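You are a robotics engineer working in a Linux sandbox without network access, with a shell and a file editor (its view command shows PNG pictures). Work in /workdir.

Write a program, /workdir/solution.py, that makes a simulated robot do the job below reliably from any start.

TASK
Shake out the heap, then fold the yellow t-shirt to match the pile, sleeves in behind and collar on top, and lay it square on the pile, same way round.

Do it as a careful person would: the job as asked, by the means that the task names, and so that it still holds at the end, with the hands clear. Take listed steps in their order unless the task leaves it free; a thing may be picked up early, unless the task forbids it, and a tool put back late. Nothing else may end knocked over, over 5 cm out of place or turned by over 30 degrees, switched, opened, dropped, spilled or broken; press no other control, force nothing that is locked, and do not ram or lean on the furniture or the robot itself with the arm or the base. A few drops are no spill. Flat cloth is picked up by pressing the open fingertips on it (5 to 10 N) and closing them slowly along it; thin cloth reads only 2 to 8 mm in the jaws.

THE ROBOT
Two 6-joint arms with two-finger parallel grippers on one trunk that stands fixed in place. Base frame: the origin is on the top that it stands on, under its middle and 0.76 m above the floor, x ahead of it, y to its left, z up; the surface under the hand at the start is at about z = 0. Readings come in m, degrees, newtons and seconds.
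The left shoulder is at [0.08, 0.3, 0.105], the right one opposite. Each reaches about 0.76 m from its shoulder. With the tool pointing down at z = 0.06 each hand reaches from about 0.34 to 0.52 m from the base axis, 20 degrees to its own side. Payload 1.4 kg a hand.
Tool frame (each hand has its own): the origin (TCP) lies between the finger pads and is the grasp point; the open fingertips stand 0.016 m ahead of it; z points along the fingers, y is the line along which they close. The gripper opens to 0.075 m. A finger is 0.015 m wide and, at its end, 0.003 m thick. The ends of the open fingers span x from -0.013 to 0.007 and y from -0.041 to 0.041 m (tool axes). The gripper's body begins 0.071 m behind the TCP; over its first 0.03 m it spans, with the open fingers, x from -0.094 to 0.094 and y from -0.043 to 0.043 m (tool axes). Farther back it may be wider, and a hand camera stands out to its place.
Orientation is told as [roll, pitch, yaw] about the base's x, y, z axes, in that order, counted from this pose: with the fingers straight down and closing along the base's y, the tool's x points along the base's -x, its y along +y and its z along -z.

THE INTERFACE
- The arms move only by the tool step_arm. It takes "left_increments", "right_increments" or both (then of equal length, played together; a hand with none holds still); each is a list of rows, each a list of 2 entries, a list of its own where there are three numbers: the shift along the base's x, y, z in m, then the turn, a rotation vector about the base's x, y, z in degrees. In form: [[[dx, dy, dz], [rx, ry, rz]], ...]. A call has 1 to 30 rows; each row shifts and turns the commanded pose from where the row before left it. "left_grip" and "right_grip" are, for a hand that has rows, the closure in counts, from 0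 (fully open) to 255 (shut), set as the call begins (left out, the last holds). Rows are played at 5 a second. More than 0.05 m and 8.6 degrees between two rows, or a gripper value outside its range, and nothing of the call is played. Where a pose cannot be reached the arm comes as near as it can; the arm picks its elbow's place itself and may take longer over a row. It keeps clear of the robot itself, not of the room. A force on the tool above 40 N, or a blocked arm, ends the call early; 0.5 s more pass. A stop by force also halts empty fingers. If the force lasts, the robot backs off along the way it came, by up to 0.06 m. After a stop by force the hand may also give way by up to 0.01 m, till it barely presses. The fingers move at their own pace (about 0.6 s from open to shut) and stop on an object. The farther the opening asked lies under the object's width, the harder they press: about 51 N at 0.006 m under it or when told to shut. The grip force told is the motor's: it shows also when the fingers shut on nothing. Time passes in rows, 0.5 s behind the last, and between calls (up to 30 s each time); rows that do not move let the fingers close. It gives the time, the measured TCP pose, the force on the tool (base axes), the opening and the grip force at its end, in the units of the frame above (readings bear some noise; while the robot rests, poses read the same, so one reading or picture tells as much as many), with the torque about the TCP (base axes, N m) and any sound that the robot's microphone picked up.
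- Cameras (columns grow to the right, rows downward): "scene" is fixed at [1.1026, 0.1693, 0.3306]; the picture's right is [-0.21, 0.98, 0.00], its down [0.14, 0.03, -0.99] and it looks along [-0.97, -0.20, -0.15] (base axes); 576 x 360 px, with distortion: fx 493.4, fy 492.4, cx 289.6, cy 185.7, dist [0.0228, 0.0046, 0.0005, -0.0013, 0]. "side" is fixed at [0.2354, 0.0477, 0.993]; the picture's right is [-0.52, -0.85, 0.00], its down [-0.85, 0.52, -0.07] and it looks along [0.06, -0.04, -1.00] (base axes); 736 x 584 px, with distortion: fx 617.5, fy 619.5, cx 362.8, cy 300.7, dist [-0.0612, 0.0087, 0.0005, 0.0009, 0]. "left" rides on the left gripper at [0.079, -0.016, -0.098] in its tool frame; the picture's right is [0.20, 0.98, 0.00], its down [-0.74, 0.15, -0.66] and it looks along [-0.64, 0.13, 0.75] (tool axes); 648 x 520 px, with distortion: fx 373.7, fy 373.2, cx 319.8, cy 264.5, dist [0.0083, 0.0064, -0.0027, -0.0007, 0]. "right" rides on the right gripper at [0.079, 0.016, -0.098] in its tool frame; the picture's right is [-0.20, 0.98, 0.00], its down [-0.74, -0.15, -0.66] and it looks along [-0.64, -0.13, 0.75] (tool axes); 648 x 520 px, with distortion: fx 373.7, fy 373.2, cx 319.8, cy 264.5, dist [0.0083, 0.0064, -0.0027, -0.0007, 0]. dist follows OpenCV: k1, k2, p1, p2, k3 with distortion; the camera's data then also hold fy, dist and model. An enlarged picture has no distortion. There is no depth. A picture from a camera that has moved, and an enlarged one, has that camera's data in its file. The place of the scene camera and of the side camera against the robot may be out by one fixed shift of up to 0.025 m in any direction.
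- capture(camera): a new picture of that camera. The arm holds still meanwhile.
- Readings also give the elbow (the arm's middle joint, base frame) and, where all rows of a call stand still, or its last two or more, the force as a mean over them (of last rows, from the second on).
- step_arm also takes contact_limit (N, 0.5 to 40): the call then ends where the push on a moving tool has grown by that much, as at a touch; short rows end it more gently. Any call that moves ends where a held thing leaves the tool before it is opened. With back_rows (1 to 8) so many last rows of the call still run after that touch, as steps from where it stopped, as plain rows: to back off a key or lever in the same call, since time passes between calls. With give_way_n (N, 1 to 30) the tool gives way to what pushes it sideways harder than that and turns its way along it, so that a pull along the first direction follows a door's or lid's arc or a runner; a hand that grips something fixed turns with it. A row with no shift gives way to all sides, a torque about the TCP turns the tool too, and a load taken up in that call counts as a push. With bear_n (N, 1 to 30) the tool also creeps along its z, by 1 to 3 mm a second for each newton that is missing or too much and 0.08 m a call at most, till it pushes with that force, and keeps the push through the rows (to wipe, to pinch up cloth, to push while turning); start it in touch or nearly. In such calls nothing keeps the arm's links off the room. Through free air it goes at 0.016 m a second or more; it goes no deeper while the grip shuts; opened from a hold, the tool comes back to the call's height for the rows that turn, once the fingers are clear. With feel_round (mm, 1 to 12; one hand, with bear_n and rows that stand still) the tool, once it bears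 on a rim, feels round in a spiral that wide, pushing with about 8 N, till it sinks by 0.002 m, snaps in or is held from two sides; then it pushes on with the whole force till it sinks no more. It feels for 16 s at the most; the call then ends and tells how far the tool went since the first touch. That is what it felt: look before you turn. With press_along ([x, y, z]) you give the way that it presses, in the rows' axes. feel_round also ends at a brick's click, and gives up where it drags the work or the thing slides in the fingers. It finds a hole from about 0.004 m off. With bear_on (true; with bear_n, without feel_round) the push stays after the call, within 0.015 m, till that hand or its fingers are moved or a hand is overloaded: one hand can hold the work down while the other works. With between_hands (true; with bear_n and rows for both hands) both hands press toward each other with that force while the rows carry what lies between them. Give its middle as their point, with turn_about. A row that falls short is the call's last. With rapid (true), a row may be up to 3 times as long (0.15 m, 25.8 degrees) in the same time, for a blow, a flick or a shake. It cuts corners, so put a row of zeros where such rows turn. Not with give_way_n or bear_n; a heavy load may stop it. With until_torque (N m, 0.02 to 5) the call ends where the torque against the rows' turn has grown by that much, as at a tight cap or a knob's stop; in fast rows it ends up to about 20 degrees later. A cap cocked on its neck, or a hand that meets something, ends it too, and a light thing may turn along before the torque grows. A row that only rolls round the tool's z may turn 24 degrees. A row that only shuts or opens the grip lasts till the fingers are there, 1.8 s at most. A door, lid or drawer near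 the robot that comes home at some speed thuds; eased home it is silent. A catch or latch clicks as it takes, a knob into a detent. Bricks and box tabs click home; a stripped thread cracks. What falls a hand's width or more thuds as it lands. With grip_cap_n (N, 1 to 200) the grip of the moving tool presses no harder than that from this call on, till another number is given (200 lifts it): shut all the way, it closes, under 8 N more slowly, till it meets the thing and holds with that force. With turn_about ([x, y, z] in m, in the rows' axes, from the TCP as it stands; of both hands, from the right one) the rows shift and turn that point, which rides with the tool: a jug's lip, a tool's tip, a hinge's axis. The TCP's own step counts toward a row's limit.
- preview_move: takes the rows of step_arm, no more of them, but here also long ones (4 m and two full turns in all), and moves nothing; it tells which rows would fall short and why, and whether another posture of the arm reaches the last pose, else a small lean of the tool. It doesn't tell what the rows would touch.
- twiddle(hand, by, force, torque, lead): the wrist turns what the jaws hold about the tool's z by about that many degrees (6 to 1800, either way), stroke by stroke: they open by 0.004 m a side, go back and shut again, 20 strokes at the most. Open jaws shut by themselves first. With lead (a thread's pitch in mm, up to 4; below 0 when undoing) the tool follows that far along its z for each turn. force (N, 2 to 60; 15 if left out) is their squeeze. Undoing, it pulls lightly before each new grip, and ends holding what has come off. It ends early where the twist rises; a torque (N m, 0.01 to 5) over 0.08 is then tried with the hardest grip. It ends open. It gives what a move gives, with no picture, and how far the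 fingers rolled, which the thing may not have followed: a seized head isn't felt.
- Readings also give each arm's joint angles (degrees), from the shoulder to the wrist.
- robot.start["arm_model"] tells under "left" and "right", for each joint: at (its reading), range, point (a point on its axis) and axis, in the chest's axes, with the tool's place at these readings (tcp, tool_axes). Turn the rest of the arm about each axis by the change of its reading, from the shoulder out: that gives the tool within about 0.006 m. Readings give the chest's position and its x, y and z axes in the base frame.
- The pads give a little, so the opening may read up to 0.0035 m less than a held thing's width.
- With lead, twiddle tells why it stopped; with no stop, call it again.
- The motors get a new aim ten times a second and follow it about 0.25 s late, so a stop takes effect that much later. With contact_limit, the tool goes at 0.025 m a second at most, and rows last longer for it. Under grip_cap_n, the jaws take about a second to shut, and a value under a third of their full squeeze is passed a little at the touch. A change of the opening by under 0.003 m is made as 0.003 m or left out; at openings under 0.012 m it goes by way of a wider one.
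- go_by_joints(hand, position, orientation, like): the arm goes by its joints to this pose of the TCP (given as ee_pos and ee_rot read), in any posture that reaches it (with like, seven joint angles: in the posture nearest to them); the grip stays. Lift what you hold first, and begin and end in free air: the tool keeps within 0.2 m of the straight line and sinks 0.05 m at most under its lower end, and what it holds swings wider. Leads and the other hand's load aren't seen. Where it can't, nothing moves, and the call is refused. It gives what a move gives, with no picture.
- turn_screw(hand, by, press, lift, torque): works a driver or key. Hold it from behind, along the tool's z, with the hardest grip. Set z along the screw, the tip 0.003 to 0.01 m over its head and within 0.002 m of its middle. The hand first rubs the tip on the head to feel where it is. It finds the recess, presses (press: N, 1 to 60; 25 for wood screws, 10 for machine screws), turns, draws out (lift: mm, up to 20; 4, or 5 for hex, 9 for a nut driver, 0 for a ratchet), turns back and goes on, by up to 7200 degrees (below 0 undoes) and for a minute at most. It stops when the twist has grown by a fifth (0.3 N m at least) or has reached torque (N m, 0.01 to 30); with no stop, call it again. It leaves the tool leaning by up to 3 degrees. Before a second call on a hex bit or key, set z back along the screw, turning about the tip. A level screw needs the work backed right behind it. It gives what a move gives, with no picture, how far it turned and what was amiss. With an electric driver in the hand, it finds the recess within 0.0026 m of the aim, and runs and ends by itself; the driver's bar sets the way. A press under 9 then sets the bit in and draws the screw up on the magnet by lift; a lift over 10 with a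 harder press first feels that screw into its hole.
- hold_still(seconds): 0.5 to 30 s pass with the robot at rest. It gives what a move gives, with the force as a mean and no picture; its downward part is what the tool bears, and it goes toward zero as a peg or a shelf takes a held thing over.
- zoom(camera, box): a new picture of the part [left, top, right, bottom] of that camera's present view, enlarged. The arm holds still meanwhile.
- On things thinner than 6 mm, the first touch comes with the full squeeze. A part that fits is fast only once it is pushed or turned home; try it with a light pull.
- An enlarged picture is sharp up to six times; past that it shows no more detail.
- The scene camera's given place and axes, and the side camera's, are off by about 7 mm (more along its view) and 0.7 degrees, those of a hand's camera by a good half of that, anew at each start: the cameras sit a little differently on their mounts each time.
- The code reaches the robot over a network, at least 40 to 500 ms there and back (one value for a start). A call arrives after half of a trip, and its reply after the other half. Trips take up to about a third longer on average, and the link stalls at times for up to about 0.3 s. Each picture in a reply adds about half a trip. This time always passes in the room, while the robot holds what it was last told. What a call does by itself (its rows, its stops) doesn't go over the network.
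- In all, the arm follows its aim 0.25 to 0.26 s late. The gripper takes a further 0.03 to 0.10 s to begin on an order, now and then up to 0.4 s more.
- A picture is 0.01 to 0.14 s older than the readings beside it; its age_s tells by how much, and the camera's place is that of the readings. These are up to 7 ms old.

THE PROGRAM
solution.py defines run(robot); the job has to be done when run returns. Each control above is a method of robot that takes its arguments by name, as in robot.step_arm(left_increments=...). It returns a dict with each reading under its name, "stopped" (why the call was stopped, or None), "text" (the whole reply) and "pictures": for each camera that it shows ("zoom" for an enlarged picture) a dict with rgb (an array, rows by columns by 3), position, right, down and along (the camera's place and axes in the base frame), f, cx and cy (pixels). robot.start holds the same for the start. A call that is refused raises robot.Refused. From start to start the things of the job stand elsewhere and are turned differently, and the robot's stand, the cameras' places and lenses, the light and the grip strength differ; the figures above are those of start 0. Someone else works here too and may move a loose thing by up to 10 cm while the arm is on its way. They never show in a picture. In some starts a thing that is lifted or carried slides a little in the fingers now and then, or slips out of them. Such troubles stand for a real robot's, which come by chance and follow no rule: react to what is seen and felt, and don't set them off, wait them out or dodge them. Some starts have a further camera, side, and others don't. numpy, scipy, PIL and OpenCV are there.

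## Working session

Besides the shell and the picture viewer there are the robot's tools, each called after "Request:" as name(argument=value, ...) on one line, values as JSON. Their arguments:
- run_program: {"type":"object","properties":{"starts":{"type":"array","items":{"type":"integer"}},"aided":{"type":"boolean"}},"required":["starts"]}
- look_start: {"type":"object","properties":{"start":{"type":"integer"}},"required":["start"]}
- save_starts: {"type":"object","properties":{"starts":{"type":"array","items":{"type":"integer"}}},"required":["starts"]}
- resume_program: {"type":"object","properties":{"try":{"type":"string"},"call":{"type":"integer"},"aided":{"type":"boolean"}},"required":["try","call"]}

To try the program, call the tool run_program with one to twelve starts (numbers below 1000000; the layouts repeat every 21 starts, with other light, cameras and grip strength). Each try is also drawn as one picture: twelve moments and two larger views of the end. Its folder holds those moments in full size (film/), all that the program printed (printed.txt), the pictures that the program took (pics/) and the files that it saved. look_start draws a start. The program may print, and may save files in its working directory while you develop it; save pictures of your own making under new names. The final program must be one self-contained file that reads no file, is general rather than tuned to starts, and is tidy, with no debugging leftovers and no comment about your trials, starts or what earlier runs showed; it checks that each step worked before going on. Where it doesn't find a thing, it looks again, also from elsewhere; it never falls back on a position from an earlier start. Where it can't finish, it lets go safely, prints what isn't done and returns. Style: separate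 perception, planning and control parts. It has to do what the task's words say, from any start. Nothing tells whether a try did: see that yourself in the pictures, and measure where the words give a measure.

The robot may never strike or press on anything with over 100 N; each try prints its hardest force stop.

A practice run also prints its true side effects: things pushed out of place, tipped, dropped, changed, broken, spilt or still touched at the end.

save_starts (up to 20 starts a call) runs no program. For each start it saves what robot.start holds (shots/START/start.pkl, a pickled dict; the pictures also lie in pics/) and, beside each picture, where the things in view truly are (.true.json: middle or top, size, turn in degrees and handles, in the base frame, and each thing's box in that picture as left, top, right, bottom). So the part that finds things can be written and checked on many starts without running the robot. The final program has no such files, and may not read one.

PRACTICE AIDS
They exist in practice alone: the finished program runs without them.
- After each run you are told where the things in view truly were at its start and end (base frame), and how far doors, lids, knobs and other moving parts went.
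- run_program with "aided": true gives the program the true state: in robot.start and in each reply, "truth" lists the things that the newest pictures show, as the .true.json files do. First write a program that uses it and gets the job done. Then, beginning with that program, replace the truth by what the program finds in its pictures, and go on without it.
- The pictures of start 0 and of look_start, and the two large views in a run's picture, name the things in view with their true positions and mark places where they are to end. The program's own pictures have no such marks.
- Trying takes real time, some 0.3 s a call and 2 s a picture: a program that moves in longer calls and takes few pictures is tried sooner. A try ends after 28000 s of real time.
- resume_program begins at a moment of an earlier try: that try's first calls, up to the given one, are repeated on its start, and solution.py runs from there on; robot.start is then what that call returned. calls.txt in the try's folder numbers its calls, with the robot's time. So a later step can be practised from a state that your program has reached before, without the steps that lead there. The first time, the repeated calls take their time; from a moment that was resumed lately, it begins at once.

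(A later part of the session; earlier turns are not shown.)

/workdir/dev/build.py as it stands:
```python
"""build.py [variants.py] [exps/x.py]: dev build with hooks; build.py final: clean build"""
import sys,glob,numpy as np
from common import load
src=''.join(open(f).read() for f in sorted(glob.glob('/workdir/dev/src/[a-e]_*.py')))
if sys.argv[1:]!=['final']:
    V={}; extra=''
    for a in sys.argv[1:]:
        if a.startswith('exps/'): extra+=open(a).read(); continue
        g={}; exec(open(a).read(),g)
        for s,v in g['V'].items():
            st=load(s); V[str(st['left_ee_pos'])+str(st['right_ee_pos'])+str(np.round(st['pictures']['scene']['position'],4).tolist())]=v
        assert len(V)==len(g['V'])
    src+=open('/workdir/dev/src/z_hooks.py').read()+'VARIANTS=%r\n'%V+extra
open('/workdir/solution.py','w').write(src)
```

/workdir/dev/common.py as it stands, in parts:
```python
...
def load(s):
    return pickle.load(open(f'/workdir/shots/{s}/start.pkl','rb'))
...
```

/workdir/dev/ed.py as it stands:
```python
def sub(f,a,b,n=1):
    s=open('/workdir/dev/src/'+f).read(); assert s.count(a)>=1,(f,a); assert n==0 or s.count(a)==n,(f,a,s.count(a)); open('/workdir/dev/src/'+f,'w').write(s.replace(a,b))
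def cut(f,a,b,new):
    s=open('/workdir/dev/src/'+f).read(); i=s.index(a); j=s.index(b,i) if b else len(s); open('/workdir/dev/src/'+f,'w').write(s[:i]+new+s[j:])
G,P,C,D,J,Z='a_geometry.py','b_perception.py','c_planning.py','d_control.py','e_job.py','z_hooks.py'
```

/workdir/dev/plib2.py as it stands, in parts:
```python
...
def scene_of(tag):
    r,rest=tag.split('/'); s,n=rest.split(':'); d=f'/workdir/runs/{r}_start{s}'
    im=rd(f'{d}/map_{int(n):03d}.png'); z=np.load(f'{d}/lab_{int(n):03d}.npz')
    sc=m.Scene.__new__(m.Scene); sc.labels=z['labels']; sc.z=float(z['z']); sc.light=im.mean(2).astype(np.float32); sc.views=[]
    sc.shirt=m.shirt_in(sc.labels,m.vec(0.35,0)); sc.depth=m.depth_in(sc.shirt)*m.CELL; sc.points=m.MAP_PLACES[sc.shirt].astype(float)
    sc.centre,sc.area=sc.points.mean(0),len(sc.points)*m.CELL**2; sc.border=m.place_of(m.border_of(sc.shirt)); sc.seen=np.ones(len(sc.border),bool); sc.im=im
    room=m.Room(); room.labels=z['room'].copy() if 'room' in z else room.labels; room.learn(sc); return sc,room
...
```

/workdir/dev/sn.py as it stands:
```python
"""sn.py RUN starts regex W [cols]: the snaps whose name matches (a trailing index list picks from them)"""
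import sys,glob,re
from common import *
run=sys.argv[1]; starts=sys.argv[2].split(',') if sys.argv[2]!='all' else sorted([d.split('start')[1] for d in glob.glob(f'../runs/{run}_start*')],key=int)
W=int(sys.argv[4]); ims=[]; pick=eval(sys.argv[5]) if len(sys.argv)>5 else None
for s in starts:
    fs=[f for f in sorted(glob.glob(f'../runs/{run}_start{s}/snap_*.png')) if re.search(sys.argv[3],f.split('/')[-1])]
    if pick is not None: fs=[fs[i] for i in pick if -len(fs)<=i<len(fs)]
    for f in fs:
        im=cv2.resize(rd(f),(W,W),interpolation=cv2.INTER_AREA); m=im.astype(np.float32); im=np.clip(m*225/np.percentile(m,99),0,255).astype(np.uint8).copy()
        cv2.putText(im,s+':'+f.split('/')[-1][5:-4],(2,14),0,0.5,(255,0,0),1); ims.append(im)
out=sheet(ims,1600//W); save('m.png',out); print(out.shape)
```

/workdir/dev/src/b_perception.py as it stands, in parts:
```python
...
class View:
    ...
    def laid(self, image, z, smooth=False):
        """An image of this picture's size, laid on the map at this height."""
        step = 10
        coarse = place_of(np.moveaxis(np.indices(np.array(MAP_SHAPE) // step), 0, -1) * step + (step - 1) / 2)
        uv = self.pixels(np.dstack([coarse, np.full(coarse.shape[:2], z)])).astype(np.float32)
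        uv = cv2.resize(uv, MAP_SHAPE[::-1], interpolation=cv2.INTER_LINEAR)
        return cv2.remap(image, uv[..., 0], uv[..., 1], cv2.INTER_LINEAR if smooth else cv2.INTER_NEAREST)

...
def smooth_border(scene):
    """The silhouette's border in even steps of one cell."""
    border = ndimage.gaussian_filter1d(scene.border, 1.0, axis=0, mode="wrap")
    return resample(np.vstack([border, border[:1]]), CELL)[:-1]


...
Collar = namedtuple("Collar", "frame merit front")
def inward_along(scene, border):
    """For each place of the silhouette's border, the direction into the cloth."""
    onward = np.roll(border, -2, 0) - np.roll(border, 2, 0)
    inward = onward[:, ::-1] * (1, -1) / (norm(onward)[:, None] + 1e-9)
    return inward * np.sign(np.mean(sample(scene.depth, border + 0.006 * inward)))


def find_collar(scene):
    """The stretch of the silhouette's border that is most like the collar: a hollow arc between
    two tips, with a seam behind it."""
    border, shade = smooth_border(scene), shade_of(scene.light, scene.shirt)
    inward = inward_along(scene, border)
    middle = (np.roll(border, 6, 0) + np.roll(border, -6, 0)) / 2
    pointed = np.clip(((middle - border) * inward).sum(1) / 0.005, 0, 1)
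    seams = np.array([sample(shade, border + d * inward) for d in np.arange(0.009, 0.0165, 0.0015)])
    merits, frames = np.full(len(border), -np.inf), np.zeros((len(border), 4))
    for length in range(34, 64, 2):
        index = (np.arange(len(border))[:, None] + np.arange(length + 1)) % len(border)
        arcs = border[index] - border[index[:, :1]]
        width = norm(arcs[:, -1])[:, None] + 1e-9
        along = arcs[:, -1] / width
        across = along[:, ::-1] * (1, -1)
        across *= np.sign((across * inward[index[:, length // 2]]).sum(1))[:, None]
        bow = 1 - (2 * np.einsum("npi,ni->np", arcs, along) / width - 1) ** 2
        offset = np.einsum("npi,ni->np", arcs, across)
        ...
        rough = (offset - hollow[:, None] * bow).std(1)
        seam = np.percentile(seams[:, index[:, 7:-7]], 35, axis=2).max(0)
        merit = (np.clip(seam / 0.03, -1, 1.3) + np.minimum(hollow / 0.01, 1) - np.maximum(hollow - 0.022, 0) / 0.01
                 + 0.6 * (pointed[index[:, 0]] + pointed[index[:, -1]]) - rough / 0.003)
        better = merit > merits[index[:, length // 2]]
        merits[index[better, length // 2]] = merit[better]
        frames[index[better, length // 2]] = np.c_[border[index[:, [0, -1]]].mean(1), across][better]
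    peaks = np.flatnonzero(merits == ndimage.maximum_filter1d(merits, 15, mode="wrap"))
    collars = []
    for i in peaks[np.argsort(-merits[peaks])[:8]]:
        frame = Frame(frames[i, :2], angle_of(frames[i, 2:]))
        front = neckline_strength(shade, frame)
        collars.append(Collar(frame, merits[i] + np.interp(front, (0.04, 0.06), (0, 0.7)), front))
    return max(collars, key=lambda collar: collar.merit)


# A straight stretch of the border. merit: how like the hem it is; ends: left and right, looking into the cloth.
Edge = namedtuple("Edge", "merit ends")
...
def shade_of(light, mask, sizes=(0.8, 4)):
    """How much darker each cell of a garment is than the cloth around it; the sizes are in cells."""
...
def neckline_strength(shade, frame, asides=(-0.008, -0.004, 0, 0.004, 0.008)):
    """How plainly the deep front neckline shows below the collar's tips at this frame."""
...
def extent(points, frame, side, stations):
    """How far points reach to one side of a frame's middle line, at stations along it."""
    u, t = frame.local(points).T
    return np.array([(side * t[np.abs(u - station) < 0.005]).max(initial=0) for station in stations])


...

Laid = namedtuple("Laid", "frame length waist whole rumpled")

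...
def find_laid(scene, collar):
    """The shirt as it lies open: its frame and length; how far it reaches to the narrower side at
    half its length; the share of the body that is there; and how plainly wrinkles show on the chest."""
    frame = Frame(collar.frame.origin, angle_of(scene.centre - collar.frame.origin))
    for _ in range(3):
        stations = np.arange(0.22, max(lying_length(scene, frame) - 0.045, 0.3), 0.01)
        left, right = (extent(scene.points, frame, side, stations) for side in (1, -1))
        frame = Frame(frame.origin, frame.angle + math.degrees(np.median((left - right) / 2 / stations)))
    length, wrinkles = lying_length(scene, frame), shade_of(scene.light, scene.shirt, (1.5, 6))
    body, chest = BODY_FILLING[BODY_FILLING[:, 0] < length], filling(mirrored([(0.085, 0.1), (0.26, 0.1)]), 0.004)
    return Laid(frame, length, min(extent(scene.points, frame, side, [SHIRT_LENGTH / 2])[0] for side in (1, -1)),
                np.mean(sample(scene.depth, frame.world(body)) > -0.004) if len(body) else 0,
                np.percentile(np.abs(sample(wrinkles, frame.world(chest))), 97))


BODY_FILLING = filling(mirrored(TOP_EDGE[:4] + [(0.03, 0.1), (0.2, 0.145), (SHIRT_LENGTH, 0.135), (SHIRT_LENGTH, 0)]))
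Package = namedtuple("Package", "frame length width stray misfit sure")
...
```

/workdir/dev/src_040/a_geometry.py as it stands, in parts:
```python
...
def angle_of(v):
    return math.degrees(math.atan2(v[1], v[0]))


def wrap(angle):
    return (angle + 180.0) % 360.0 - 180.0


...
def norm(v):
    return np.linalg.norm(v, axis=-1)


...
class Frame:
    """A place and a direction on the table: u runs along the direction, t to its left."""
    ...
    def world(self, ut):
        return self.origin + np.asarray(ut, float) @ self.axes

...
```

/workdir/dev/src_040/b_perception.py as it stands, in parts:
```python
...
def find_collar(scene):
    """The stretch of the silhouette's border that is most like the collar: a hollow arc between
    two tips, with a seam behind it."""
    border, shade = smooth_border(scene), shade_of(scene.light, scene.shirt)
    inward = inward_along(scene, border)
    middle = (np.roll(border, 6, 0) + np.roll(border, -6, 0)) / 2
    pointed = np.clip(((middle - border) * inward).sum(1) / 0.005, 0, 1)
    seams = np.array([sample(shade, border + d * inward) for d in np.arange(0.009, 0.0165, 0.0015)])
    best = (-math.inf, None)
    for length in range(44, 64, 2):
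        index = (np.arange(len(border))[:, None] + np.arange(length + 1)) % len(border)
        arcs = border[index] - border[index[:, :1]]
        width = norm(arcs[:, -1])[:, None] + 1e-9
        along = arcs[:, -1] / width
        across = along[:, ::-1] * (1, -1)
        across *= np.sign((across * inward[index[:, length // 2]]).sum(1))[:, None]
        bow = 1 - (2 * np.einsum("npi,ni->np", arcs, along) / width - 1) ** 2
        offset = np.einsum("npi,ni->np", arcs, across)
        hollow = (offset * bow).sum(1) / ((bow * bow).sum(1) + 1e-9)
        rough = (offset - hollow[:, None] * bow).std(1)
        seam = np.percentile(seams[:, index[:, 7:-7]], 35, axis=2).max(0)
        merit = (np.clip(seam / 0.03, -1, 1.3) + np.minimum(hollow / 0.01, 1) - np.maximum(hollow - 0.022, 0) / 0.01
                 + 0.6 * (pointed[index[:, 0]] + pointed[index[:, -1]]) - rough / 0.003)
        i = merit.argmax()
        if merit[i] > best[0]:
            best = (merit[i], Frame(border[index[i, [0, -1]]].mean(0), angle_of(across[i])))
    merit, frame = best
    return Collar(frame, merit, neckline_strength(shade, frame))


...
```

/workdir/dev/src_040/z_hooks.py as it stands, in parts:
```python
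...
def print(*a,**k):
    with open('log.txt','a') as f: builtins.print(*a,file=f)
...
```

```bash
cd /workdir/dev; cat > /tmp/e.py <<'EOF'
from ed import *
cut(P,'''def find_collar(scene):''','''    border, shade = smooth_border(scene), shade_of(scene.light, scene.shirt)
    inward = inward_along(scene, border)
    middle =''','''def find_collars(scene):
    """The stretches of the silhouette's border that are like the collar, the likest first: a hollow
    arc between two tips, with a seam behind it. With each, how plainly the front neckline shows there."""
''')
cut(P,'''    collars = []
    for i in peaks[''','''# A straight stretch of the border.''','''    peaks = peaks[np.argsort(-merits[peaks])[:5]]
    frames = [Frame(frame[:2], angle_of(frame[2:])) for frame in frames[peaks]]
    return [Collar(frame, merit, neckline_strength(shade, frame)) for frame, merit in zip(frames, merits[peaks])]


''')
sub(P,'Laid = namedtuple("Laid", "frame length waist whole rumpled")','Laid = namedtuple("Laid", "frame length waist whole top rumpled")')
sub(P,'''half its length; the share of the body that is there; and how plainly wrinkles show on the chest."""''',
'''half its length; the share of the body that is there; how wide it is at the collar's tips; and how
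    plainly wrinkles show on the chest."""''')
sub(P,'''if len(body) else 0,
''','''if len(body) else 0,
                sum(extent(scene.points, frame, side, [0.002])[0] for side in (1, -1)),
''')
EOF
PYTHONPATH=. python3 /tmp/e.py; python3 build.py; cat > cev.py <<'EOF'
import pickle,sys
from plib2 import *
from multiprocessing import Pool
D=[o for o in pickle.load(open('cds.pkl','rb')) if o['move'] in ('shake-hem','shake','smooth','smooth-collar','draw')]
def one(o):
    sc,room=scene_of(o['tag']); out=[]
    h=o['own'][:,:2]; a=h[1]-h[0]; b=o['neck'][:2]-h[:2].mean(0); hand=np.sign(a[0]*b[1]-a[1]*b[0])
    for c in m.find_collars(sc):
        err=m.norm(c.frame.world((0.012,0))-o['neck'][:2]); laid=m.find_laid(sc,c)
        out.append(dict(err=round(float(err),3),merit=round(float(c.merit),2),front=round(c.front,3),turn=round(m.wrap(c.frame.angle-laid.frame.angle)),**{k:round(float(v),3) for k,v in laid._asdict().items() if k!='frame'}))
    return o['tag'],o['move'],o['open'],int(hand),round(float(m.norm(b)),2),out
if __name__=='__main__':
    R=Pool(2).map(one,D); pickle.dump(R,open(sys.argv[1],'wb'))
EOF
python3 cev.py /tmp/c2.pkl; rm -f log.txt; python3 - <<'EOF'
import pickle
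R=pickle.load(open('/tmp/c2.pkl','rb'))
for tag,mv,op,hand,L,cs in R:
    good=op>0.74 and L>0.36 and hand==1
    ok=[c for c in cs if c['front']>0.042 and c['whole']>0.9 and c['length']>0.37 and c['waist']>0.1 and c['merit']>1.2]
    for c in ok:
        if c['err']>0.025 or hand!=1: print('FALSE',tag,mv,op,hand,c)
        elif c['merit']<2.7 or c['front']<0.056 or abs(c['turn'])>15 or c['top']>0.16: print('weak ',tag,op,cs.index(c),c)
    if good and not any(c['err']<0.025 for c in ok): print('MISS ',tag,op,[c for c in cs if c['err']<0.03])
print('false shown',[(r[0],r[1],r[5][0]['merit']) for r in R if r[5][0]['merit']>2.65 and r[5][0]['err']>0.035])
print('back',sorted([r[5][0]['front'] for r in R if r[3]==-1 and r[2]>0.7 and r[5][0]['err']<0.03]))
EOF
```

```text
FALSE 029/12:29 shake 0.87 -1 {'err': 0.072, 'merit': 1.82, 'front': 0.058, 'turn': 11, 'length': 0.395, 'waist': 0.145, 'whole': 0.979, 'top': 0.08, 'rumpled': 0.147}
FALSE 029/12:29 shake 0.87 -1 {'err': 0.141, 'merit': 1.7, 'front': 0.104, 'turn': -13, 'length': 0.41, 'waist': 0.175, 'whole': 0.943, 'top': 0.118, 'rumpled': 0.153}
weak  029/12:61 0.89 0 {'err': 0.011, 'merit': 2.51, 'front': 0.074, 'turn': 7, 'length': 0.415, 'waist': 0.149, 'whole': 0.975, 'top': 0.126, 'rumpled': 0.049}
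FALSE 029/12:76 shake-hem 0.72 -1 {'err': 0.39, 'merit': 1.58, 'front': 0.099, 'turn': 15, 'length': 0.389, 'waist': 0.164, 'whole': 0.916, 'top': 0.12, 'rumpled': 0.126}
FALSE 029/12:76 shake-hem 0.72 -1 {'err': 0.372, 'merit': 1.45, 'front': 0.061, 'turn': -4, 'length': 0.375, 'waist': 0.108, 'whole': 0.944, 'top': 0.223, 'rumpled': 0.126}
FALSE 029/12:90 shake-hem 0.81 -1 {'err': 0.389, 'merit': 1.57, 'front': 0.08, 'turn': 14, 'length': 0.391, 'waist': 0.157, 'whole': 0.968, 'top': 0.141, 'rumpled': 0.17}
FALSE 029/12:105 shake-hem 0.82 -1 {'err': 0.407, 'merit': 1.93, 'front': 0.048, 'turn': 23, 'length': 0.411, 'waist': 0.166, 'whole': 0.944, 'top': 0.078, 'rumpled': 0.118}
FALSE 029/12:105 shake-hem 0.82 -1 {'err': 0.394, 'merit': 1.67, 'front': 0.099, 'turn': -15, 'length': 0.416, 'waist': 0.181, 'whole': 0.948, 'top': 0.074, 'rumpled': 0.118}
FALSE 029/19:29 shake 0.9 -1 {'err': 0.207, 'merit': 1.98, 'front': 0.114, 'turn': 40, 'length': 0.384, 'waist': 0.194, 'whole': 0.937, 'top': 0.07, 'rumpled': 0.097}
FALSE 029/27:31 shake 0.83 -1 {'err': 0.208, 'merit': 2.33, 'front': 0.044, 'turn': -47, 'length': 0.385, 'waist': 0.194, 'whole': 0.921, 'top': 0.078, 'rumpled': 0.08}
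FALSE 029/27:31 shake 0.83 -1 {'err': 0.101, 'merit': 1.76, 'front': 0.043, 'turn': -5, 'length': 0.39, 'waist': 0.154, 'whole': 0.977, 'top': 0.198, 'rumpled': 0.079}
FALSE 029/3:29 shake 0.85 -1 {'err': 0.188, 'merit': 2.2, 'front': 0.052, 'turn': 41, 'length': 0.384, 'waist': 0.193, 'whole': 0.932, 'top': 0.078, 'rumpled': 0.174}
FALSE 029/3:29 shake 0.85 -1 {'err': 0.074, 'merit': 1.89, 'front': 0.045, 'turn': 10, 'length': 0.391, 'waist': 0.154, 'whole': 0.979, 'top': 0.152, 'rumpled': 0.172}
weak  029/3:44 0.8 0 {'err': 0.015, 'merit': 2.44, 'front': 0.076, 'turn': 10, 'length': 0.392, 'waist': 0.149, 'whole': 0.995, 'top': 0.118, 'rumpled': 0.059}
FALSE 029/3:44 shake-hem 0.8 1 {'err': 0.348, 'merit': 2.11, 'front': 0.049, 'turn': -46, 'length': 0.406, 'waist': 0.167, 'whole': 0.909, 'top': 0.089, 'rumpled': 0.177}
FALSE 029/3:44 shake-hem 0.8 1 {'err': 0.375, 'merit': 1.57, 'front': 0.089, 'turn': 14, 'length': 0.394, 'waist': 0.174, 'whole': 0.96, 'top': 0.096, 'rumpled': 0.18}
FALSE 029/3:44 shake-hem 0.8 1 {'err': 0.377, 'merit': 1.42, 'front': 0.092, 'turn': 21, 'length': 0.418, 'waist': 0.177, 'whole': 0.939, 'top': 0.066, 'rumpled': 0.184}
weak  029/3:59 0.85 0 {'err': 0.016, 'merit': 2.53, 'front': 0.075, 'turn': 10, 'length': 0.422, 'waist': 0.15, 'whole': 0.994, 'top': 0.101, 'rumpled': 0.046}
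FALSE 029/3:59 shake-hem 0.85 1 {'err': 0.368, 'merit': 1.96, 'front': 0.052, 'turn': -48, 'length': 0.413, 'waist': 0.176, 'whole': 0.925, 'top': 0.118, 'rumpled': 0.107}
FALSE 029/3:59 shake-hem 0.85 1 {'err': 0.409, 'merit': 1.85, 'front': 0.141, 'turn': -12, 'length': 0.421, 'waist': 0.176, 'whole': 0.965, 'top': 0.102, 'rumpled': 0.056}
FALSE 029/3:59 shake-hem 0.85 1 {'err': 0.402, 'merit': 1.78, 'front': 0.046, 'turn': 4, 'length': 0.435, 'waist': 0.191, 'whole': 0.938, 'top': 0.089, 'rumpled': 0.126}
weak  029/3:73 0.82 0 {'err': 0.011, 'merit': 2.45, 'front': 0.068, 'turn': 8, 'length': 0.42, 'waist': 0.143, 'whole': 0.994, 'top': 0.111, 'rumpled': 0.171}
FALSE 029/3:73 shake-hem 0.82 1 {'err': 0.401, 'merit': 1.75, 'front': 0.146, 'turn': 4, 'length': 0.436, 'waist': 0.183, 'whole': 0.929, 'top': 0.08, 'rumpled': 0.121}
FALSE 029/3:88 shake-hem 0.84 1 {'err': 0.411, 'merit': 1.95, 'front': 0.076, 'turn': -22, 'length': 0.424, 'waist': 0.144, 'whole': 0.958, 'top': 0.077, 'rumpled': 0.193}
FALSE 029/3:88 shake-hem 0.84 1 {'err': 0.401, 'merit': 1.66, 'front': 0.088, 'turn': 9, 'length': 0.413, 'waist': 0.17, 'whole': 0.973, 'top': 0.123, 'rumpled': 0.065}
FALSE 029/34:30 shake 0.73 -1 {'err': 0.138, 'merit': 1.89, 'front': 0.072, 'turn': -24, 'length': 0.379, 'waist': 0.189, 'whole': 0.941, 'top': 0.094, 'rumpled': 0.206}
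FALSE 029/34:61 shake-hem 0.8 1 {'err': 0.415, 'merit': 1.43, 'front': 0.05, 'turn': -17, 'length': 0.431, 'waist': 0.145, 'whole': 0.986, 'top': 0.101, 'rumpled': 0.166}
FALSE 029/34:61 shake-hem 0.8 1 {'err': 0.417, 'merit': 1.43, 'front': 0.055, 'turn': -18, 'length': 0.442, 'waist': 0.143, 'whole': 0.965, 'top': 0.084, 'rumpled': 0.164}
FALSE 029/39:58 shake-hem 0.89 1 {'err': 0.239, 'merit': 2.17, 'front': 0.078, 'turn': 42, 'length': 0.38, 'waist': 0.223, 'whole': 0.933, 'top': 0.073, 'rumpled': 0.089}
FALSE 036/0:47 shake-hem 0.86 1 {'err': 0.413, 'merit': 1.45, 'front': 0.074, 'turn': -16, 'length': 0.423, 'waist': 0.159, 'whole': 0.924, 'top': 0.073, 'rumpled': 0.037}
FALSE 036/0:47 shake-hem 0.86 1 {'err': 0.211, 'merit': 1.44, 'front': 0.117, 'turn': -61, 'length': 0.374, 'waist': 0.202, 'whole': 0.925, 'top': 0.111, 'rumpled': 0.033}
FALSE 036/19:32 shake 0.87 -1 {'err': 0.236, 'merit': 2.38, 'front': 0.047, 'turn': -33, 'length': 0.397, 'waist': 0.206, 'whole': 0.93, 'top': 0.067, 'rumpled': 0.071}
FALSE 036/19:32 shake 0.87 -1 {'err': 0.177, 'merit': 1.93, 'front': 0.1, 'turn': -18, 'length': 0.383, 'waist': 0.184, 'whole': 0.947, 'top': 0.072, 'rumpled': 0.078}
FALSE 036/19:138 shake-hem 0.66 -1 {'err': 0.007, 'merit': 2.94, 'front': 0.044, 'turn': 6, 'length': 0.371, 'waist': 0.126, 'whole': 0.91, 'top': 0.122, 'rumpled': 0.198}
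FALSE 036/19:154 shake-hem 0.77 1 {'err': 0.358, 'merit': 1.43, 'front': 0.09, 'turn': -20, 'length': 0.396, 'waist': 0.163, 'whole': 0.951, 'top': 0.083, 'rumpled': 0.063}
FALSE 036/2:116 shake-hem 0.64 -1 {'err': 0.366, 'merit': 1.25, 'front': 0.064, 'turn': 23, 'length': 0.376, 'waist': 0.149, 'whole': 0.956, 'top': 0.098, 'rumpled': 0.133}
FALSE 036/2:132 shake-hem 0.69 -1 {'err': 0.39, 'merit': 1.8, 'front': 0.053, 'turn': 17, 'length': 0.407, 'waist': 0.129, 'whole': 0.908, 'top': 0.077, 'rumpled': 0.101}
FALSE 036/29:119 shake-hem 0.82 1 {'err': 0.068, 'merit': 1.74, 'front': 0.055, 'turn': 11, 'length': 0.408, 'waist': 0.135, 'whole': 0.975, 'top': 0.1, 'rumpled': 0.088}
FALSE 036/3:32 shake 0.87 -1 {'err': 0.103, 'merit': 2.18, 'front': 0.089, 'turn': 2, 'length': 0.406, 'waist': 0.15, 'whole': 0.966, 'top': 0.189, 'rumpled': 0.124}
FALSE 036/3:32 shake 0.87 -1 {'err': 0.129, 'merit': 2.08, 'front': 0.096, 'turn': -10, 'length': 0.419, 'waist': 0.153, 'whole': 0.945, 'top': 0.19, 'rumpled': 0.122}
weak  036/3:48 0.76 0 {'err': 0.022, 'merit': 2.69, 'front': 0.067, 'turn': 15, 'length': 0.385, 'waist': 0.146, 'whole': 0.989, 'top': 0.083, 'rumpled': 0.166}
FALSE 036/3:64 shake-hem 0.85 1 {'err': 0.408, 'merit': 1.8, 'front': 0.048, 'turn': -16, 'length': 0.418, 'waist': 0.186, 'whole': 0.951, 'top': 0.098, 'rumpled': 0.162}
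FALSE 036/3:64 shake-hem 0.85 1 {'err': 0.405, 'merit': 1.64, 'front': 0.055, 'turn': 19, 'length': 0.422, 'waist': 0.156, 'whole': 0.979, 'top': 0.107, 'rumpled': 0.143}
weak  036/35:52 0.74 0 {'err': 0.016, 'merit': 3.07, 'front': 0.051, 'turn': 13, 'length': 0.373, 'waist': 0.148, 'whole': 0.984, 'top': 0.104, 'rumpled': 0.04}
FALSE 036/37:77 shake-hem 0.82 1 {'err': 0.399, 'merit': 1.74, 'front': 0.155, 'turn': -16, 'length': 0.402, 'waist': 0.165, 'whole': 0.991, 'top': 0.112, 'rumpled': 0.126}
FALSE 036/37:77 shake-hem 0.82 1 {'err': 0.4, 'merit': 1.66, 'front': 0.052, 'turn': 18, 'length': 0.405, 'waist': 0.147, 'whole': 0.942, 'top': 0.089, 'rumpled': 0.128}
FALSE 036/4:63 shake-hem 0.78 1 {'err': 0.373, 'merit': 2.05, 'front': 0.08, 'turn': -19, 'length': 0.38, 'waist': 0.182, 'whole': 0.967, 'top': 0.135, 'rumpled': 0.31}
MISS  036/4:79 0.82 []
FALSE 036/5:48 shake-hem 0.81 1 {'err': 0.214, 'merit': 1.52, 'front': 0.091, 'turn': -9, 'length': 0.379, 'waist': 0.207, 'whole': 0.945, 'top': 0.076, 'rumpled': 0.031}
FALSE 039/10:43 shake-hem 0.91 1 {'err': 0.421, 'merit': 1.57, 'front': 0.045, 'turn': 14, 'length': 0.432, 'waist': 0.17, 'whole': 0.965, 'top': 0.096, 'rumpled': 0.064}
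FALSE 039/10:43 shake-hem 0.91 1 {'err': 0.199, 'merit': 1.48, 'front': 0.047, 'turn': -5, 'length': 0.399, 'waist': 0.225, 'whole': 0.934, 'top': 0.091, 'rumpled': 0.043}
weak  039/12:43 0.79 0 {'err': 0.017, 'merit': 2.68, 'front': 0.072, 'turn': 1, 'length': 0.408, 'waist': 0.142, 'whole': 0.998, 'top': 0.113, 'rumpled': 0.07}
FALSE 039/12:57 shake-hem 0.86 1 {'err': 0.403, 'merit': 2.11, 'front': 0.084, 'turn': 19, 'length': 0.409, 'waist': 0.172, 'whole': 0.963, 'top': 0.09, 'rumpled': 0.083}
FALSE 039/12:57 shake-hem 0.86 1 {'err': 0.136, 'merit': 1.84, 'front': 0.058, 'turn': 4, 'length': 0.412, 'waist': 0.151, 'whole': 0.943, 'top': 0.181, 'rumpled': 0.09}
FALSE 039/12:57 shake-hem 0.86 1 {'err': 0.207, 'merit': 1.7, 'front': 0.078, 'turn': -43, 'length': 0.379, 'waist': 0.204, 'whole': 0.922, 'top': 0.077, 'rumpled': 0.082}
FALSE 039/17:29 shake 0.85 -1 {'err': 0.025, 'merit': 1.48, 'front': 0.057, 'turn': 35, 'length': 0.371, 'waist': 0.157, 'whole': 0.995, 'top': 0.183, 'rumpled': 0.053}
FALSE 039/17:43 shake-hem 0.71 1 {'err': 0.379, 'merit': 1.98, 'front': 0.057, 'turn': -29, 'length': 0.393, 'waist': 0.151, 'whole': 0.928, 'top': 0.049, 'rumpled': 0.155}
FALSE 039/17:71 shake-hem 0.81 1 {'err': 0.403, 'merit': 1.56, 'front': 0.059, 'turn': -17, 'length': 0.42, 'waist': 0.14, 'whole': 0.936, 'top': 0.067, 'rumpled': 0.11}
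FALSE 039/19:29 shake 0.89 -1 {'err': 0.183, 'merit': 2.18, 'front': 0.057, 'turn': -20, 'length': 0.396, 'waist': 0.205, 'whole': 0.941, 'top': 0.076, 'rumpled': 0.051}
FALSE 039/19:29 shake 0.89 -1 {'err': 0.404, 'merit': 1.96, 'front': 0.05, 'turn': -17, 'length': 0.408, 'waist': 0.208, 'whole': 0.935, 'top': 0.061, 'rumpled': 0.062}
FALSE 039/19:43 shake-hem 0.82 1 {'err': 0.41, 'merit': 1.9, 'front': 0.086, 'turn': 24, 'length': 0.413, 'waist': 0.162, 'whole': 0.948, 'top': 0.075, 'rumpled': 0.146}
FALSE 039/37:31 shake 0.84 -1 {'err': 0.023, 'merit': 1.79, 'front': 0.047, 'turn': -18, 'length': 0.399, 'waist': 0.157, 'whole': 0.997, 'top': 0.071, 'rumpled': 0.065}
FALSE 039/4:28 shake 0.89 -1 {'err': 0.248, 'merit': 2.0, 'front': 0.059, 'turn': -47, 'length': 0.38, 'waist': 0.205, 'whole': 0.947, 'top': 0.089, 'rumpled': 0.105}
FALSE 039/4:28 shake 0.89 -1 {'err': 0.071, 'merit': 1.88, 'front': 0.083, 'turn': 3, 'length': 0.395, 'waist': 0.152, 'whole': 0.983, 'top': 0.171, 'rumpled': 0.101}
FALSE 039/4:28 shake 0.89 -1 {'err': 0.093, 'merit': 1.6, 'front': 0.078, 'turn': -8, 'length': 0.399, 'waist': 0.154, 'whole': 0.975, 'top': 0.193, 'rumpled': 0.1}
FALSE 039/5:43 shake-hem 0.82 1 {'err': 0.406, 'merit': 1.67, 'front': 0.047, 'turn': 24, 'length': 0.417, 'waist': 0.183, 'whole': 0.944, 'top': 0.078, 'rumpled': 0.053}
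FALSE 039/6:28 shake 0.86 -1 {'err': 0.078, 'merit': 2.41, 'front': 0.053, 'turn': 8, 'length': 0.385, 'waist': 0.152, 'whole': 0.984, 'top': 0.196, 'rumpled': 0.065}
FALSE 039/6:28 shake 0.86 -1 {'err': 0.013, 'merit': 1.89, 'front': 0.078, 'turn': -14, 'length': 0.383, 'waist': 0.158, 'whole': 0.999, 'top': 0.088, 'rumpled': 0.058}
weak  040/0:42 0.79 0 {'err': 0.01, 'merit': 2.57, 'front': 0.077, 'turn': 14, 'length': 0.42, 'waist': 0.143, 'whole': 0.989, 'top': 0.096, 'rumpled': 0.043}
FALSE 040/0:56 shake-hem 0.87 1 {'err': 0.407, 'merit': 1.45, 'front': 0.067, 'turn': 11, 'length': 0.417, 'waist': 0.137, 'whole': 0.978, 'top': 0.166, 'rumpled': 0.082}
FALSE 040/17:43 shake-hem 0.87 1 {'err': 0.403, 'merit': 2.26, 'front': 0.098, 'turn': -23, 'length': 0.415, 'waist': 0.183, 'whole': 0.966, 'top': 0.077, 'rumpled': 0.111}
FALSE 040/17:43 shake-hem 0.87 1 {'err': 0.397, 'merit': 1.68, 'front': 0.078, 'turn': 13, 'length': 0.412, 'waist': 0.18, 'whole': 0.974, 'top': 0.116, 'rumpled': 0.082}
FALSE 040/3:56 shake-hem 0.85 1 {'err': 0.241, 'merit': 1.95, 'front': 0.076, 'turn': -54, 'length': 0.382, 'waist': 0.206, 'whole': 0.902, 'top': 0.111, 'rumpled': 0.048}
weak  040/3:70 0.83 0 {'err': 0.018, 'merit': 2.65, 'front': 0.068, 'turn': 6, 'length': 0.417, 'waist': 0.145, 'whole': 0.998, 'top': 0.121, 'rumpled': 0.099}
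FALSE 040/3:70 shake-hem 0.83 1 {'err': 0.407, 'merit': 1.66, 'front': 0.13, 'turn': -12, 'length': 0.418, 'waist': 0.133, 'whole': 0.957, 'top': 0.123, 'rumpled': 0.156}
FALSE 040/3:70 shake-hem 0.83 1 {'err': 0.411, 'merit': 1.6, 'front': 0.131, 'turn': -16, 'length': 0.416, 'waist': 0.151, 'whole': 0.95, 'top': 0.096, 'rumpled': 0.157}
FALSE 040/3:84 shake-hem 0.83 1 {'err': 0.413, 'merit': 1.92, 'front': 0.078, 'turn': 26, 'length': 0.427, 'waist': 0.161, 'whole': 0.936, 'top': 0.074, 'rumpled': 0.156}
FALSE 040/35:43 shake-hem 0.9 1 {'err': 0.397, 'merit': 1.57, 'front': 0.076, 'turn': -13, 'length': 0.408, 'waist': 0.183, 'whole': 0.985, 'top': 0.109, 'rumpled': 0.041}
FALSE 040/35:43 shake-hem 0.9 1 {'err': 0.399, 'merit': 1.55, 'front': 0.052, 'turn': 13, 'length': 0.409, 'waist': 0.188, 'whole': 0.975, 'top': 0.113, 'rumpled': 0.049}
weak  040/37:45 0.83 0 {'err': 0.01, 'merit': 2.08, 'front': 0.075, 'turn': 0, 'length': 0.408, 'waist': 0.15, 'whole': 1.0, 'top': 0.123, 'rumpled': 0.045}
FALSE 040/37:45 shake-hem 0.83 1 {'err': 0.393, 'merit': 1.56, 'front': 0.163, 'turn': -8, 'length': 0.4, 'waist': 0.145, 'whole': 0.987, 'top': 0.196, 'rumpled': 0.074}
weak  040/37:61 0.85 0 {'err': 0.011, 'merit': 2.79, 'front': 0.045, 'turn': -1, 'length': 0.418, 'waist': 0.153, 'whole': 0.998, 'top': 0.119, 'rumpled': 0.088}
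FALSE 040/37:61 shake-hem 0.85 1 {'err': 0.407, 'merit': 1.87, 'front': 0.091, 'turn': 11, 'length': 0.415, 'waist': 0.146, 'whole': 0.951, 'top': 0.106, 'rumpled': 0.092}
FALSE 040/9:49 shake-hem 0.85 1 {'err': 0.216, 'merit': 2.11, 'front': 0.054, 'turn': 7, 'length': 0.377, 'waist': 0.199, 'whole': 0.957, 'top': 0.08, 'rumpled': 0.054}
FALSE 040/9:49 shake-hem 0.85 1 {'err': 0.398, 'merit': 1.84, 'front': 0.043, 'turn': 22, 'length': 0.412, 'waist': 0.187, 'whole': 0.956, 'top': 0.081, 'rumpled': 0.066}
false shown [('036/37:15', 'draw', 2.71)]
back [-0.013, -0.01, 0.004, 0.008, 0.009, 0.009, 0.012, 0.013, 0.014, 0.015, 0.018, 0.019, 0.02, 0.021, 0.022, 0.03, 0.031, 0.035, 0.037, 0.044, 0.071, 0.074, 0.087]
```

```bash
cd /workdir/dev; cat > /tmp/e.py <<'EOF'
from ed import *
import re
old=open('src_040/b_perception.py').read(); new=open(P).read()
def piece(s,a,b): return s[s.index(a):s.index(b)]
new=new.replace(piece(new,'def find_collars(','# A straight stretch of'),piece(old,'def find_collar(','# A straight stretch of').replace('range(44, 64, 2)','range(34, 64, 2)'))
new=new.replace(piece(new,'Laid = namedtuple','BODY_FILLING = '),piece(old,'Laid = namedtuple','BODY_FILLING = '))
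open(P,'w').write(new)
EOF
PYTHONPATH=. python3 /tmp/e.py; diff src_040/b_perception.py src/b_perception.py; for s in 2 5 35; do tail -1 ../runs/040_start$s/log.txt | cut -c1-900; done
```

```text
295,297c295,297
< def find_collar(scene):
<     """The stretch of the silhouette's border that is most like the collar: a hollow arc between
<     two tips, with a seam behind it."""
---
> def find_collars(scene):
>     """The stretches of the silhouette's border that are like the collar, the likest first: a hollow
>     arc between two tips, with a seam behind it. With each, how plainly the front neckline shows there."""
303,304c303,304
<     best = (-math.inf, None)
<     for length in range(44, 64, 2):
---
>     merits, frames = np.full(len(border), -np.inf), np.zeros((len(border), 4))
>     for length in range(34, 64, 2):
318,322c318,324
<         i = merit.argmax()
<         if merit[i] > best[0]:
<             best = (merit[i], Frame(border[index[i, [0, -1]]].mean(0), angle_of(across[i])))
<     merit, frame = best
<     return Collar(frame, merit, neckline_strength(shade, frame))
---
>         better = merit > merits[index[:, length // 2]]
>         merits[index[better, length // 2]] = merit[better]
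>         frames[index[better, length // 2]] = np.c_[border[index[:, [0, -1]]].mean(1), across][better]
>     peaks = np.flatnonzero(merits == ndimage.maximum_filter1d(merits, 15, mode="wrap"))
>     peaks = peaks[np.argsort(-merits[peaks])[:5]]
>     frames = [Frame(frame[:2], angle_of(frame[2:])) for frame in frames[peaks]]
>     return [Collar(frame, merit, neckline_strength(shade, frame)) for frame, merit in zip(frames, merits[peaks])]
406c408
<         np.arange(0.048, 0.076, 0.002), (0.056, 0.062, 0.068), asides))
---
>         np.arange(0.046, 0.076, 0.002), (0.044, 0.05, 0.056, 0.062, 0.068), asides))
446c448
< Laid = namedtuple("Laid", "frame length waist whole rumpled")
---
> Laid = namedtuple("Laid", "frame length waist whole top rumpled")
456c458,459
<     half its length; the share of the body that is there; and how plainly wrinkles show on the chest."""
---
>     half its length; the share of the body that is there; how wide it is at the collar's tips; and how
>     plainly wrinkles show on the chest."""
465a469
>                 sum(extent(scene.points, frame, side, [0.002])[0] for side in (1, -1)),
END {'yellow t-shirt': {'name': 'yellow t-shirt', 'centre': [0.33, 0.274, 0.056], 'corners': [[0.425, 0.169, 0.062], [0.444, 0.349, 0.049], [0.242, 0.358, 0.07], [0.222, 0.208, 0.065]], 'top_z': 0.089, 'own_corners': [[0.421, 0.28, 0.044], [0.401, 0.258, 0.053], [0.36, 0.324, 0.06], [0.382, 0.244, 0.042]], 'lies_open': 0.27, 'neck': [0.441, 0.241, 0.044]}, 'folded blue t-shirt': {'name': 'folded blue t-shirt', 'centre': [0.339, 0.272, 0.031], 'size': [0.189, 0.229, 0.021], 'yaw': -100.0, 'tilt': 0, 'foot_top_z': [0.021, 0.042]}, 'folded green t-shirt': {'name': 'folded green t-shirt', 'centre': [0.336, 0.259, 0.01], 'size': [0.189, 0.229, 0.021], 'yaw': -102.0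, 'tilt': 0, 'foot_top_z': [-0.002, 0.022]}}
END {'yellow t-shirt': {'name': 'yellow t-shirt', 'centre': [0.293, 0.302, 0.054], 'corners': [[0.23, 0.193, 0.061], [0.422, 0.258, 0.054], [0.349, 0.43, 0.042], [0.165, 0.331, 0.059]], 'top_z': 0.075, 'own_corners': [[0.373, 0.324, 0.043], [0.389, 0.285, 0.049], [0.304, 0.354, 0.056], [0.359, 0.268, 0.043]], 'lies_open': 0.26, 'neck': [0.395, 0.342, 0.043]}, 'folded blue t-shirt': {'name': 'folded blue t-shirt', 'centre': [0.299, 0.301, 0.031], 'size': [0.189, 0.229, 0.021], 'yaw': -70.0, 'tilt': 0, 'foot_top_z': [0.021, 0.042]}, 'folded green t-shirt': {'name': 'folded green t-shirt', 'centre': [0.301, 0.296, 0.01], 'size': [0.189, 0.229, 0.021], 'yaw': -73.0, 'tilt': 0, 'foot_top_z': [-0.002, 0.022]}}
END {'yellow t-shirt': {'name': 'yellow t-shirt', 'centre': [0.762, 0.015, 0.06], 'corners': [[0.664, -0.065, 0.052], [0.816, -0.1, 0.059], [0.84, 0.101, 0.064], [0.707, 0.125, 0.057]], 'top_z': 0.093, 'own_corners': [[0.708, -0.048, 0.043], [0.719, -0.06, 0.05], [0.749, -0.001, 0.062], [0.725, 0.013, 0.043]], 'lies_open': 0.24, 'neck': [0.732, -0.093, 0.055]}, 'folded green t-shirt': {'name': 'folded green t-shirt', 'centre': [0.74, -0.004, 0.01], 'size': [0.189, 0.229, 0.021], 'yaw': 167.0, 'tilt': 0, 'foot_top_z': [-0.002, 0.022]}, 'folded blue t-shirt': {'name': 'folded blue t-shirt', 'centre': [0.752, -0.008, 0.031], 'size': [0.189, 0.229, 0.021], 'yaw': 170.0, 'tilt': 0, 'foot_top_z': [0.021, 0.042]}}Traceback (most recent call last):
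  File "/tmp/e.py", line 3, in <module>
    old=open('src_040/b_perception.py').read(); new=open(P).read()
                                                    ~~~~^^^
FileNotFoundError: [Errno 2] No such file or directory: 'b_perception.py'
```

```bash
cd /workdir/dev; cat > /tmp/e.py <<'EOF'
old=open('src_040/b_perception.py').read(); new=open('src/b_perception.py').read()
def piece(s,a,b): return s[s.index(a):s.index(b)]
new=new.replace(piece(new,'def find_collars(','# A straight stretch of'),piece(old,'def find_collar(','# A straight stretch of').replace('range(44, 64, 2)','range(34, 64, 2)'))
new=new.replace(piece(new,'Laid = namedtuple','BODY_FILLING = '),piece(old,'Laid = namedtuple','BODY_FILLING = '))
open('src/b_perception.py','w').write(new)
EOF
python3 /tmp/e.py; diff src_040/b_perception.py src/b_perception.py | head; for s in 2 5 6 9 10 17 29 35; do echo "== $s"; awk '/MOVE wrap/{f=1} f' ../runs/040_start$s/log.txt | grep -E "^\[.*(carry|pinch)" | awk '/pinch/{p=$0;n++} /carry/{if(!c++){print n, p}}' | grep -oE "^[0-9]+|t=[0-9.]+|g[0-9.]+" | tr '\n' ' ';  awk '/MOVE wrap/{f=1} f' ../runs/040_start$s/log.txt | grep -E "^\[.*(carry|release)" | grep -oE "carry|release|t=[0-9.]+|g[0-9.]+" | tr '\n' ' ' | sed 's/carry //g' | cut -c1-330; echo; done; python3 sn.py 040 2,5,17,6,29,35 "end" 400 "[0]"; cp out/m.png out/m1.png
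```

```text
304c304
<     for length in range(44, 64, 2):
---
>     for length in range(34, 64, 2):
406c406
<         np.arange(0.048, 0.076, 0.002), (0.056, 0.062, 0.068), asides))
---
>         np.arange(0.046, 0.076, 0.002), (0.044, 0.05, 0.056, 0.062, 0.068), asides))
== 2
5 t=131.4 g0.0061 g0.0058 t=136.3 g0.0051 g0.0058 t=137.3 g0.0048 g0.0058 t=142.6 g0.0048 g0.0051 t=147.2 g0.0048 g0.0051 t=149.1 g0.0048 g0.0051 t=154.3 g0.0048 g0.0048 release t=157.0 g0.0418 g0.0418 

== 5
3 t=124.9 g0.0061 g0.0065 t=131.6 g0.0049 g0.0063 t=133.0 g0.0049 g0.0061 t=133.8 g0.0049 g0.0061 t=140.6 g0.0048 g0.0061 t=141.6 g0.0048 g0.0061 t=149.2 g0.0048 g0.0061 t=155.9 g0.0046 g0.0061 t=156.8 g0.0046 g0.0061 release t=159.6 g0.0417 g0.0422 

== 6
5 t=148.2 g0.0063 g0.0059 t=155.2 g0.005 g0.0049 t=156.4 g0.0049 g0.0049 t=162.5 g0.0049 g0.0047 t=169.7 g0.0047 g0.0047 t=175.8 g0.0047 g0.0047 t=182.8 g0.0045 g0.0047 t=188.9 g0.0047 g0.0043 t=195.9 g0.0043 g0.0043 t=202.0 g0.0043 g0.0043 release t=205.2 g0.0355 g0.0353 

== 9
3 t=156.9 g0.0054 g0.0066 t=163.7 g0.0046 g0.0061 t=164.8 g0.0046 g0.0061 t=170.3 g0.0045 g0.0059 release t=174.9 g0.0426 g0.0419 

== 10
4 t=127.0 g0.0054 g0.0064 t=133.2 g0.0051 g0.0061 t=134.2 g0.0051 g0.0061 t=139.0 g0.0051 g0.0054 t=144.2 g0.0051 g0.0054 t=149.2 g0.0051 g0.0051 t=154.4 g0.0051 g0.0051 t=159.2 g0.0051 g0.0051 t=164.5 g0.0051 g0.0051 t=169.3 g0.0051 g0.0051 release t=171.8 g0.0422 g0.0419 

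== 17
7 t=125.9 g0.007 t=132.1 g0.0046 g0.0066 t=133.1 g0.0046 g0.0066 t=137.5 g0.0045 g0.0066 t=142.1 g0.0045 g0.0066 t=146.5 g0.0045 g0.0066 t=151.2 g0.0043 g0.0066 t=155.7 g0.0043 g0.0066 t=160.4 g0.0042 g0.0066 t=164.8 g0.0042 g0.0066 release t=167.6 g0.0352 g0.0355 

== 29
3 t=122.4 g0.0059 g0.0071 t=128.2 g0.0047 g0.0068 t=128.9 g0.0047 g0.0065 t=135.3 g0.0043 g0.0065 t=142.0 g0.0043 g0.0065 t=148.4 g0.004 g0.0062 t=155.1 g0.004 g0.0062 t=161.5 g0.0037 g0.0062 t=168.2 g0.0037 g0.0062 t=174.9 g0.0037 g0.0059 release t=177.6 g0.0415 g0.0418 

== 35
3 t=133.1 g0.0058 g0.0066 t=139.0 g0.005 g0.0063 t=140.0 g0.005 g0.0063 t=146.8 g0.0046 g0.0062 t=147.7 g0.0046 g0.0062 t=155.1 g0.0045 g0.0062 t=161.8 g0.0041 g0.0062 t=162.7 g0.0041 g0.0062 t=170.2 g0.004 g0.006 t=176.9 g0.0039 g0.006 t=177.8 g0.0039 g0.006 t=185.2 g0.0037 g0.006 t=192.1 g0.0036 g0.006 t=192.9 g0.0036 g0.006 release t=195.8 g0.0416 g0.

(800, 1600, 3)
```

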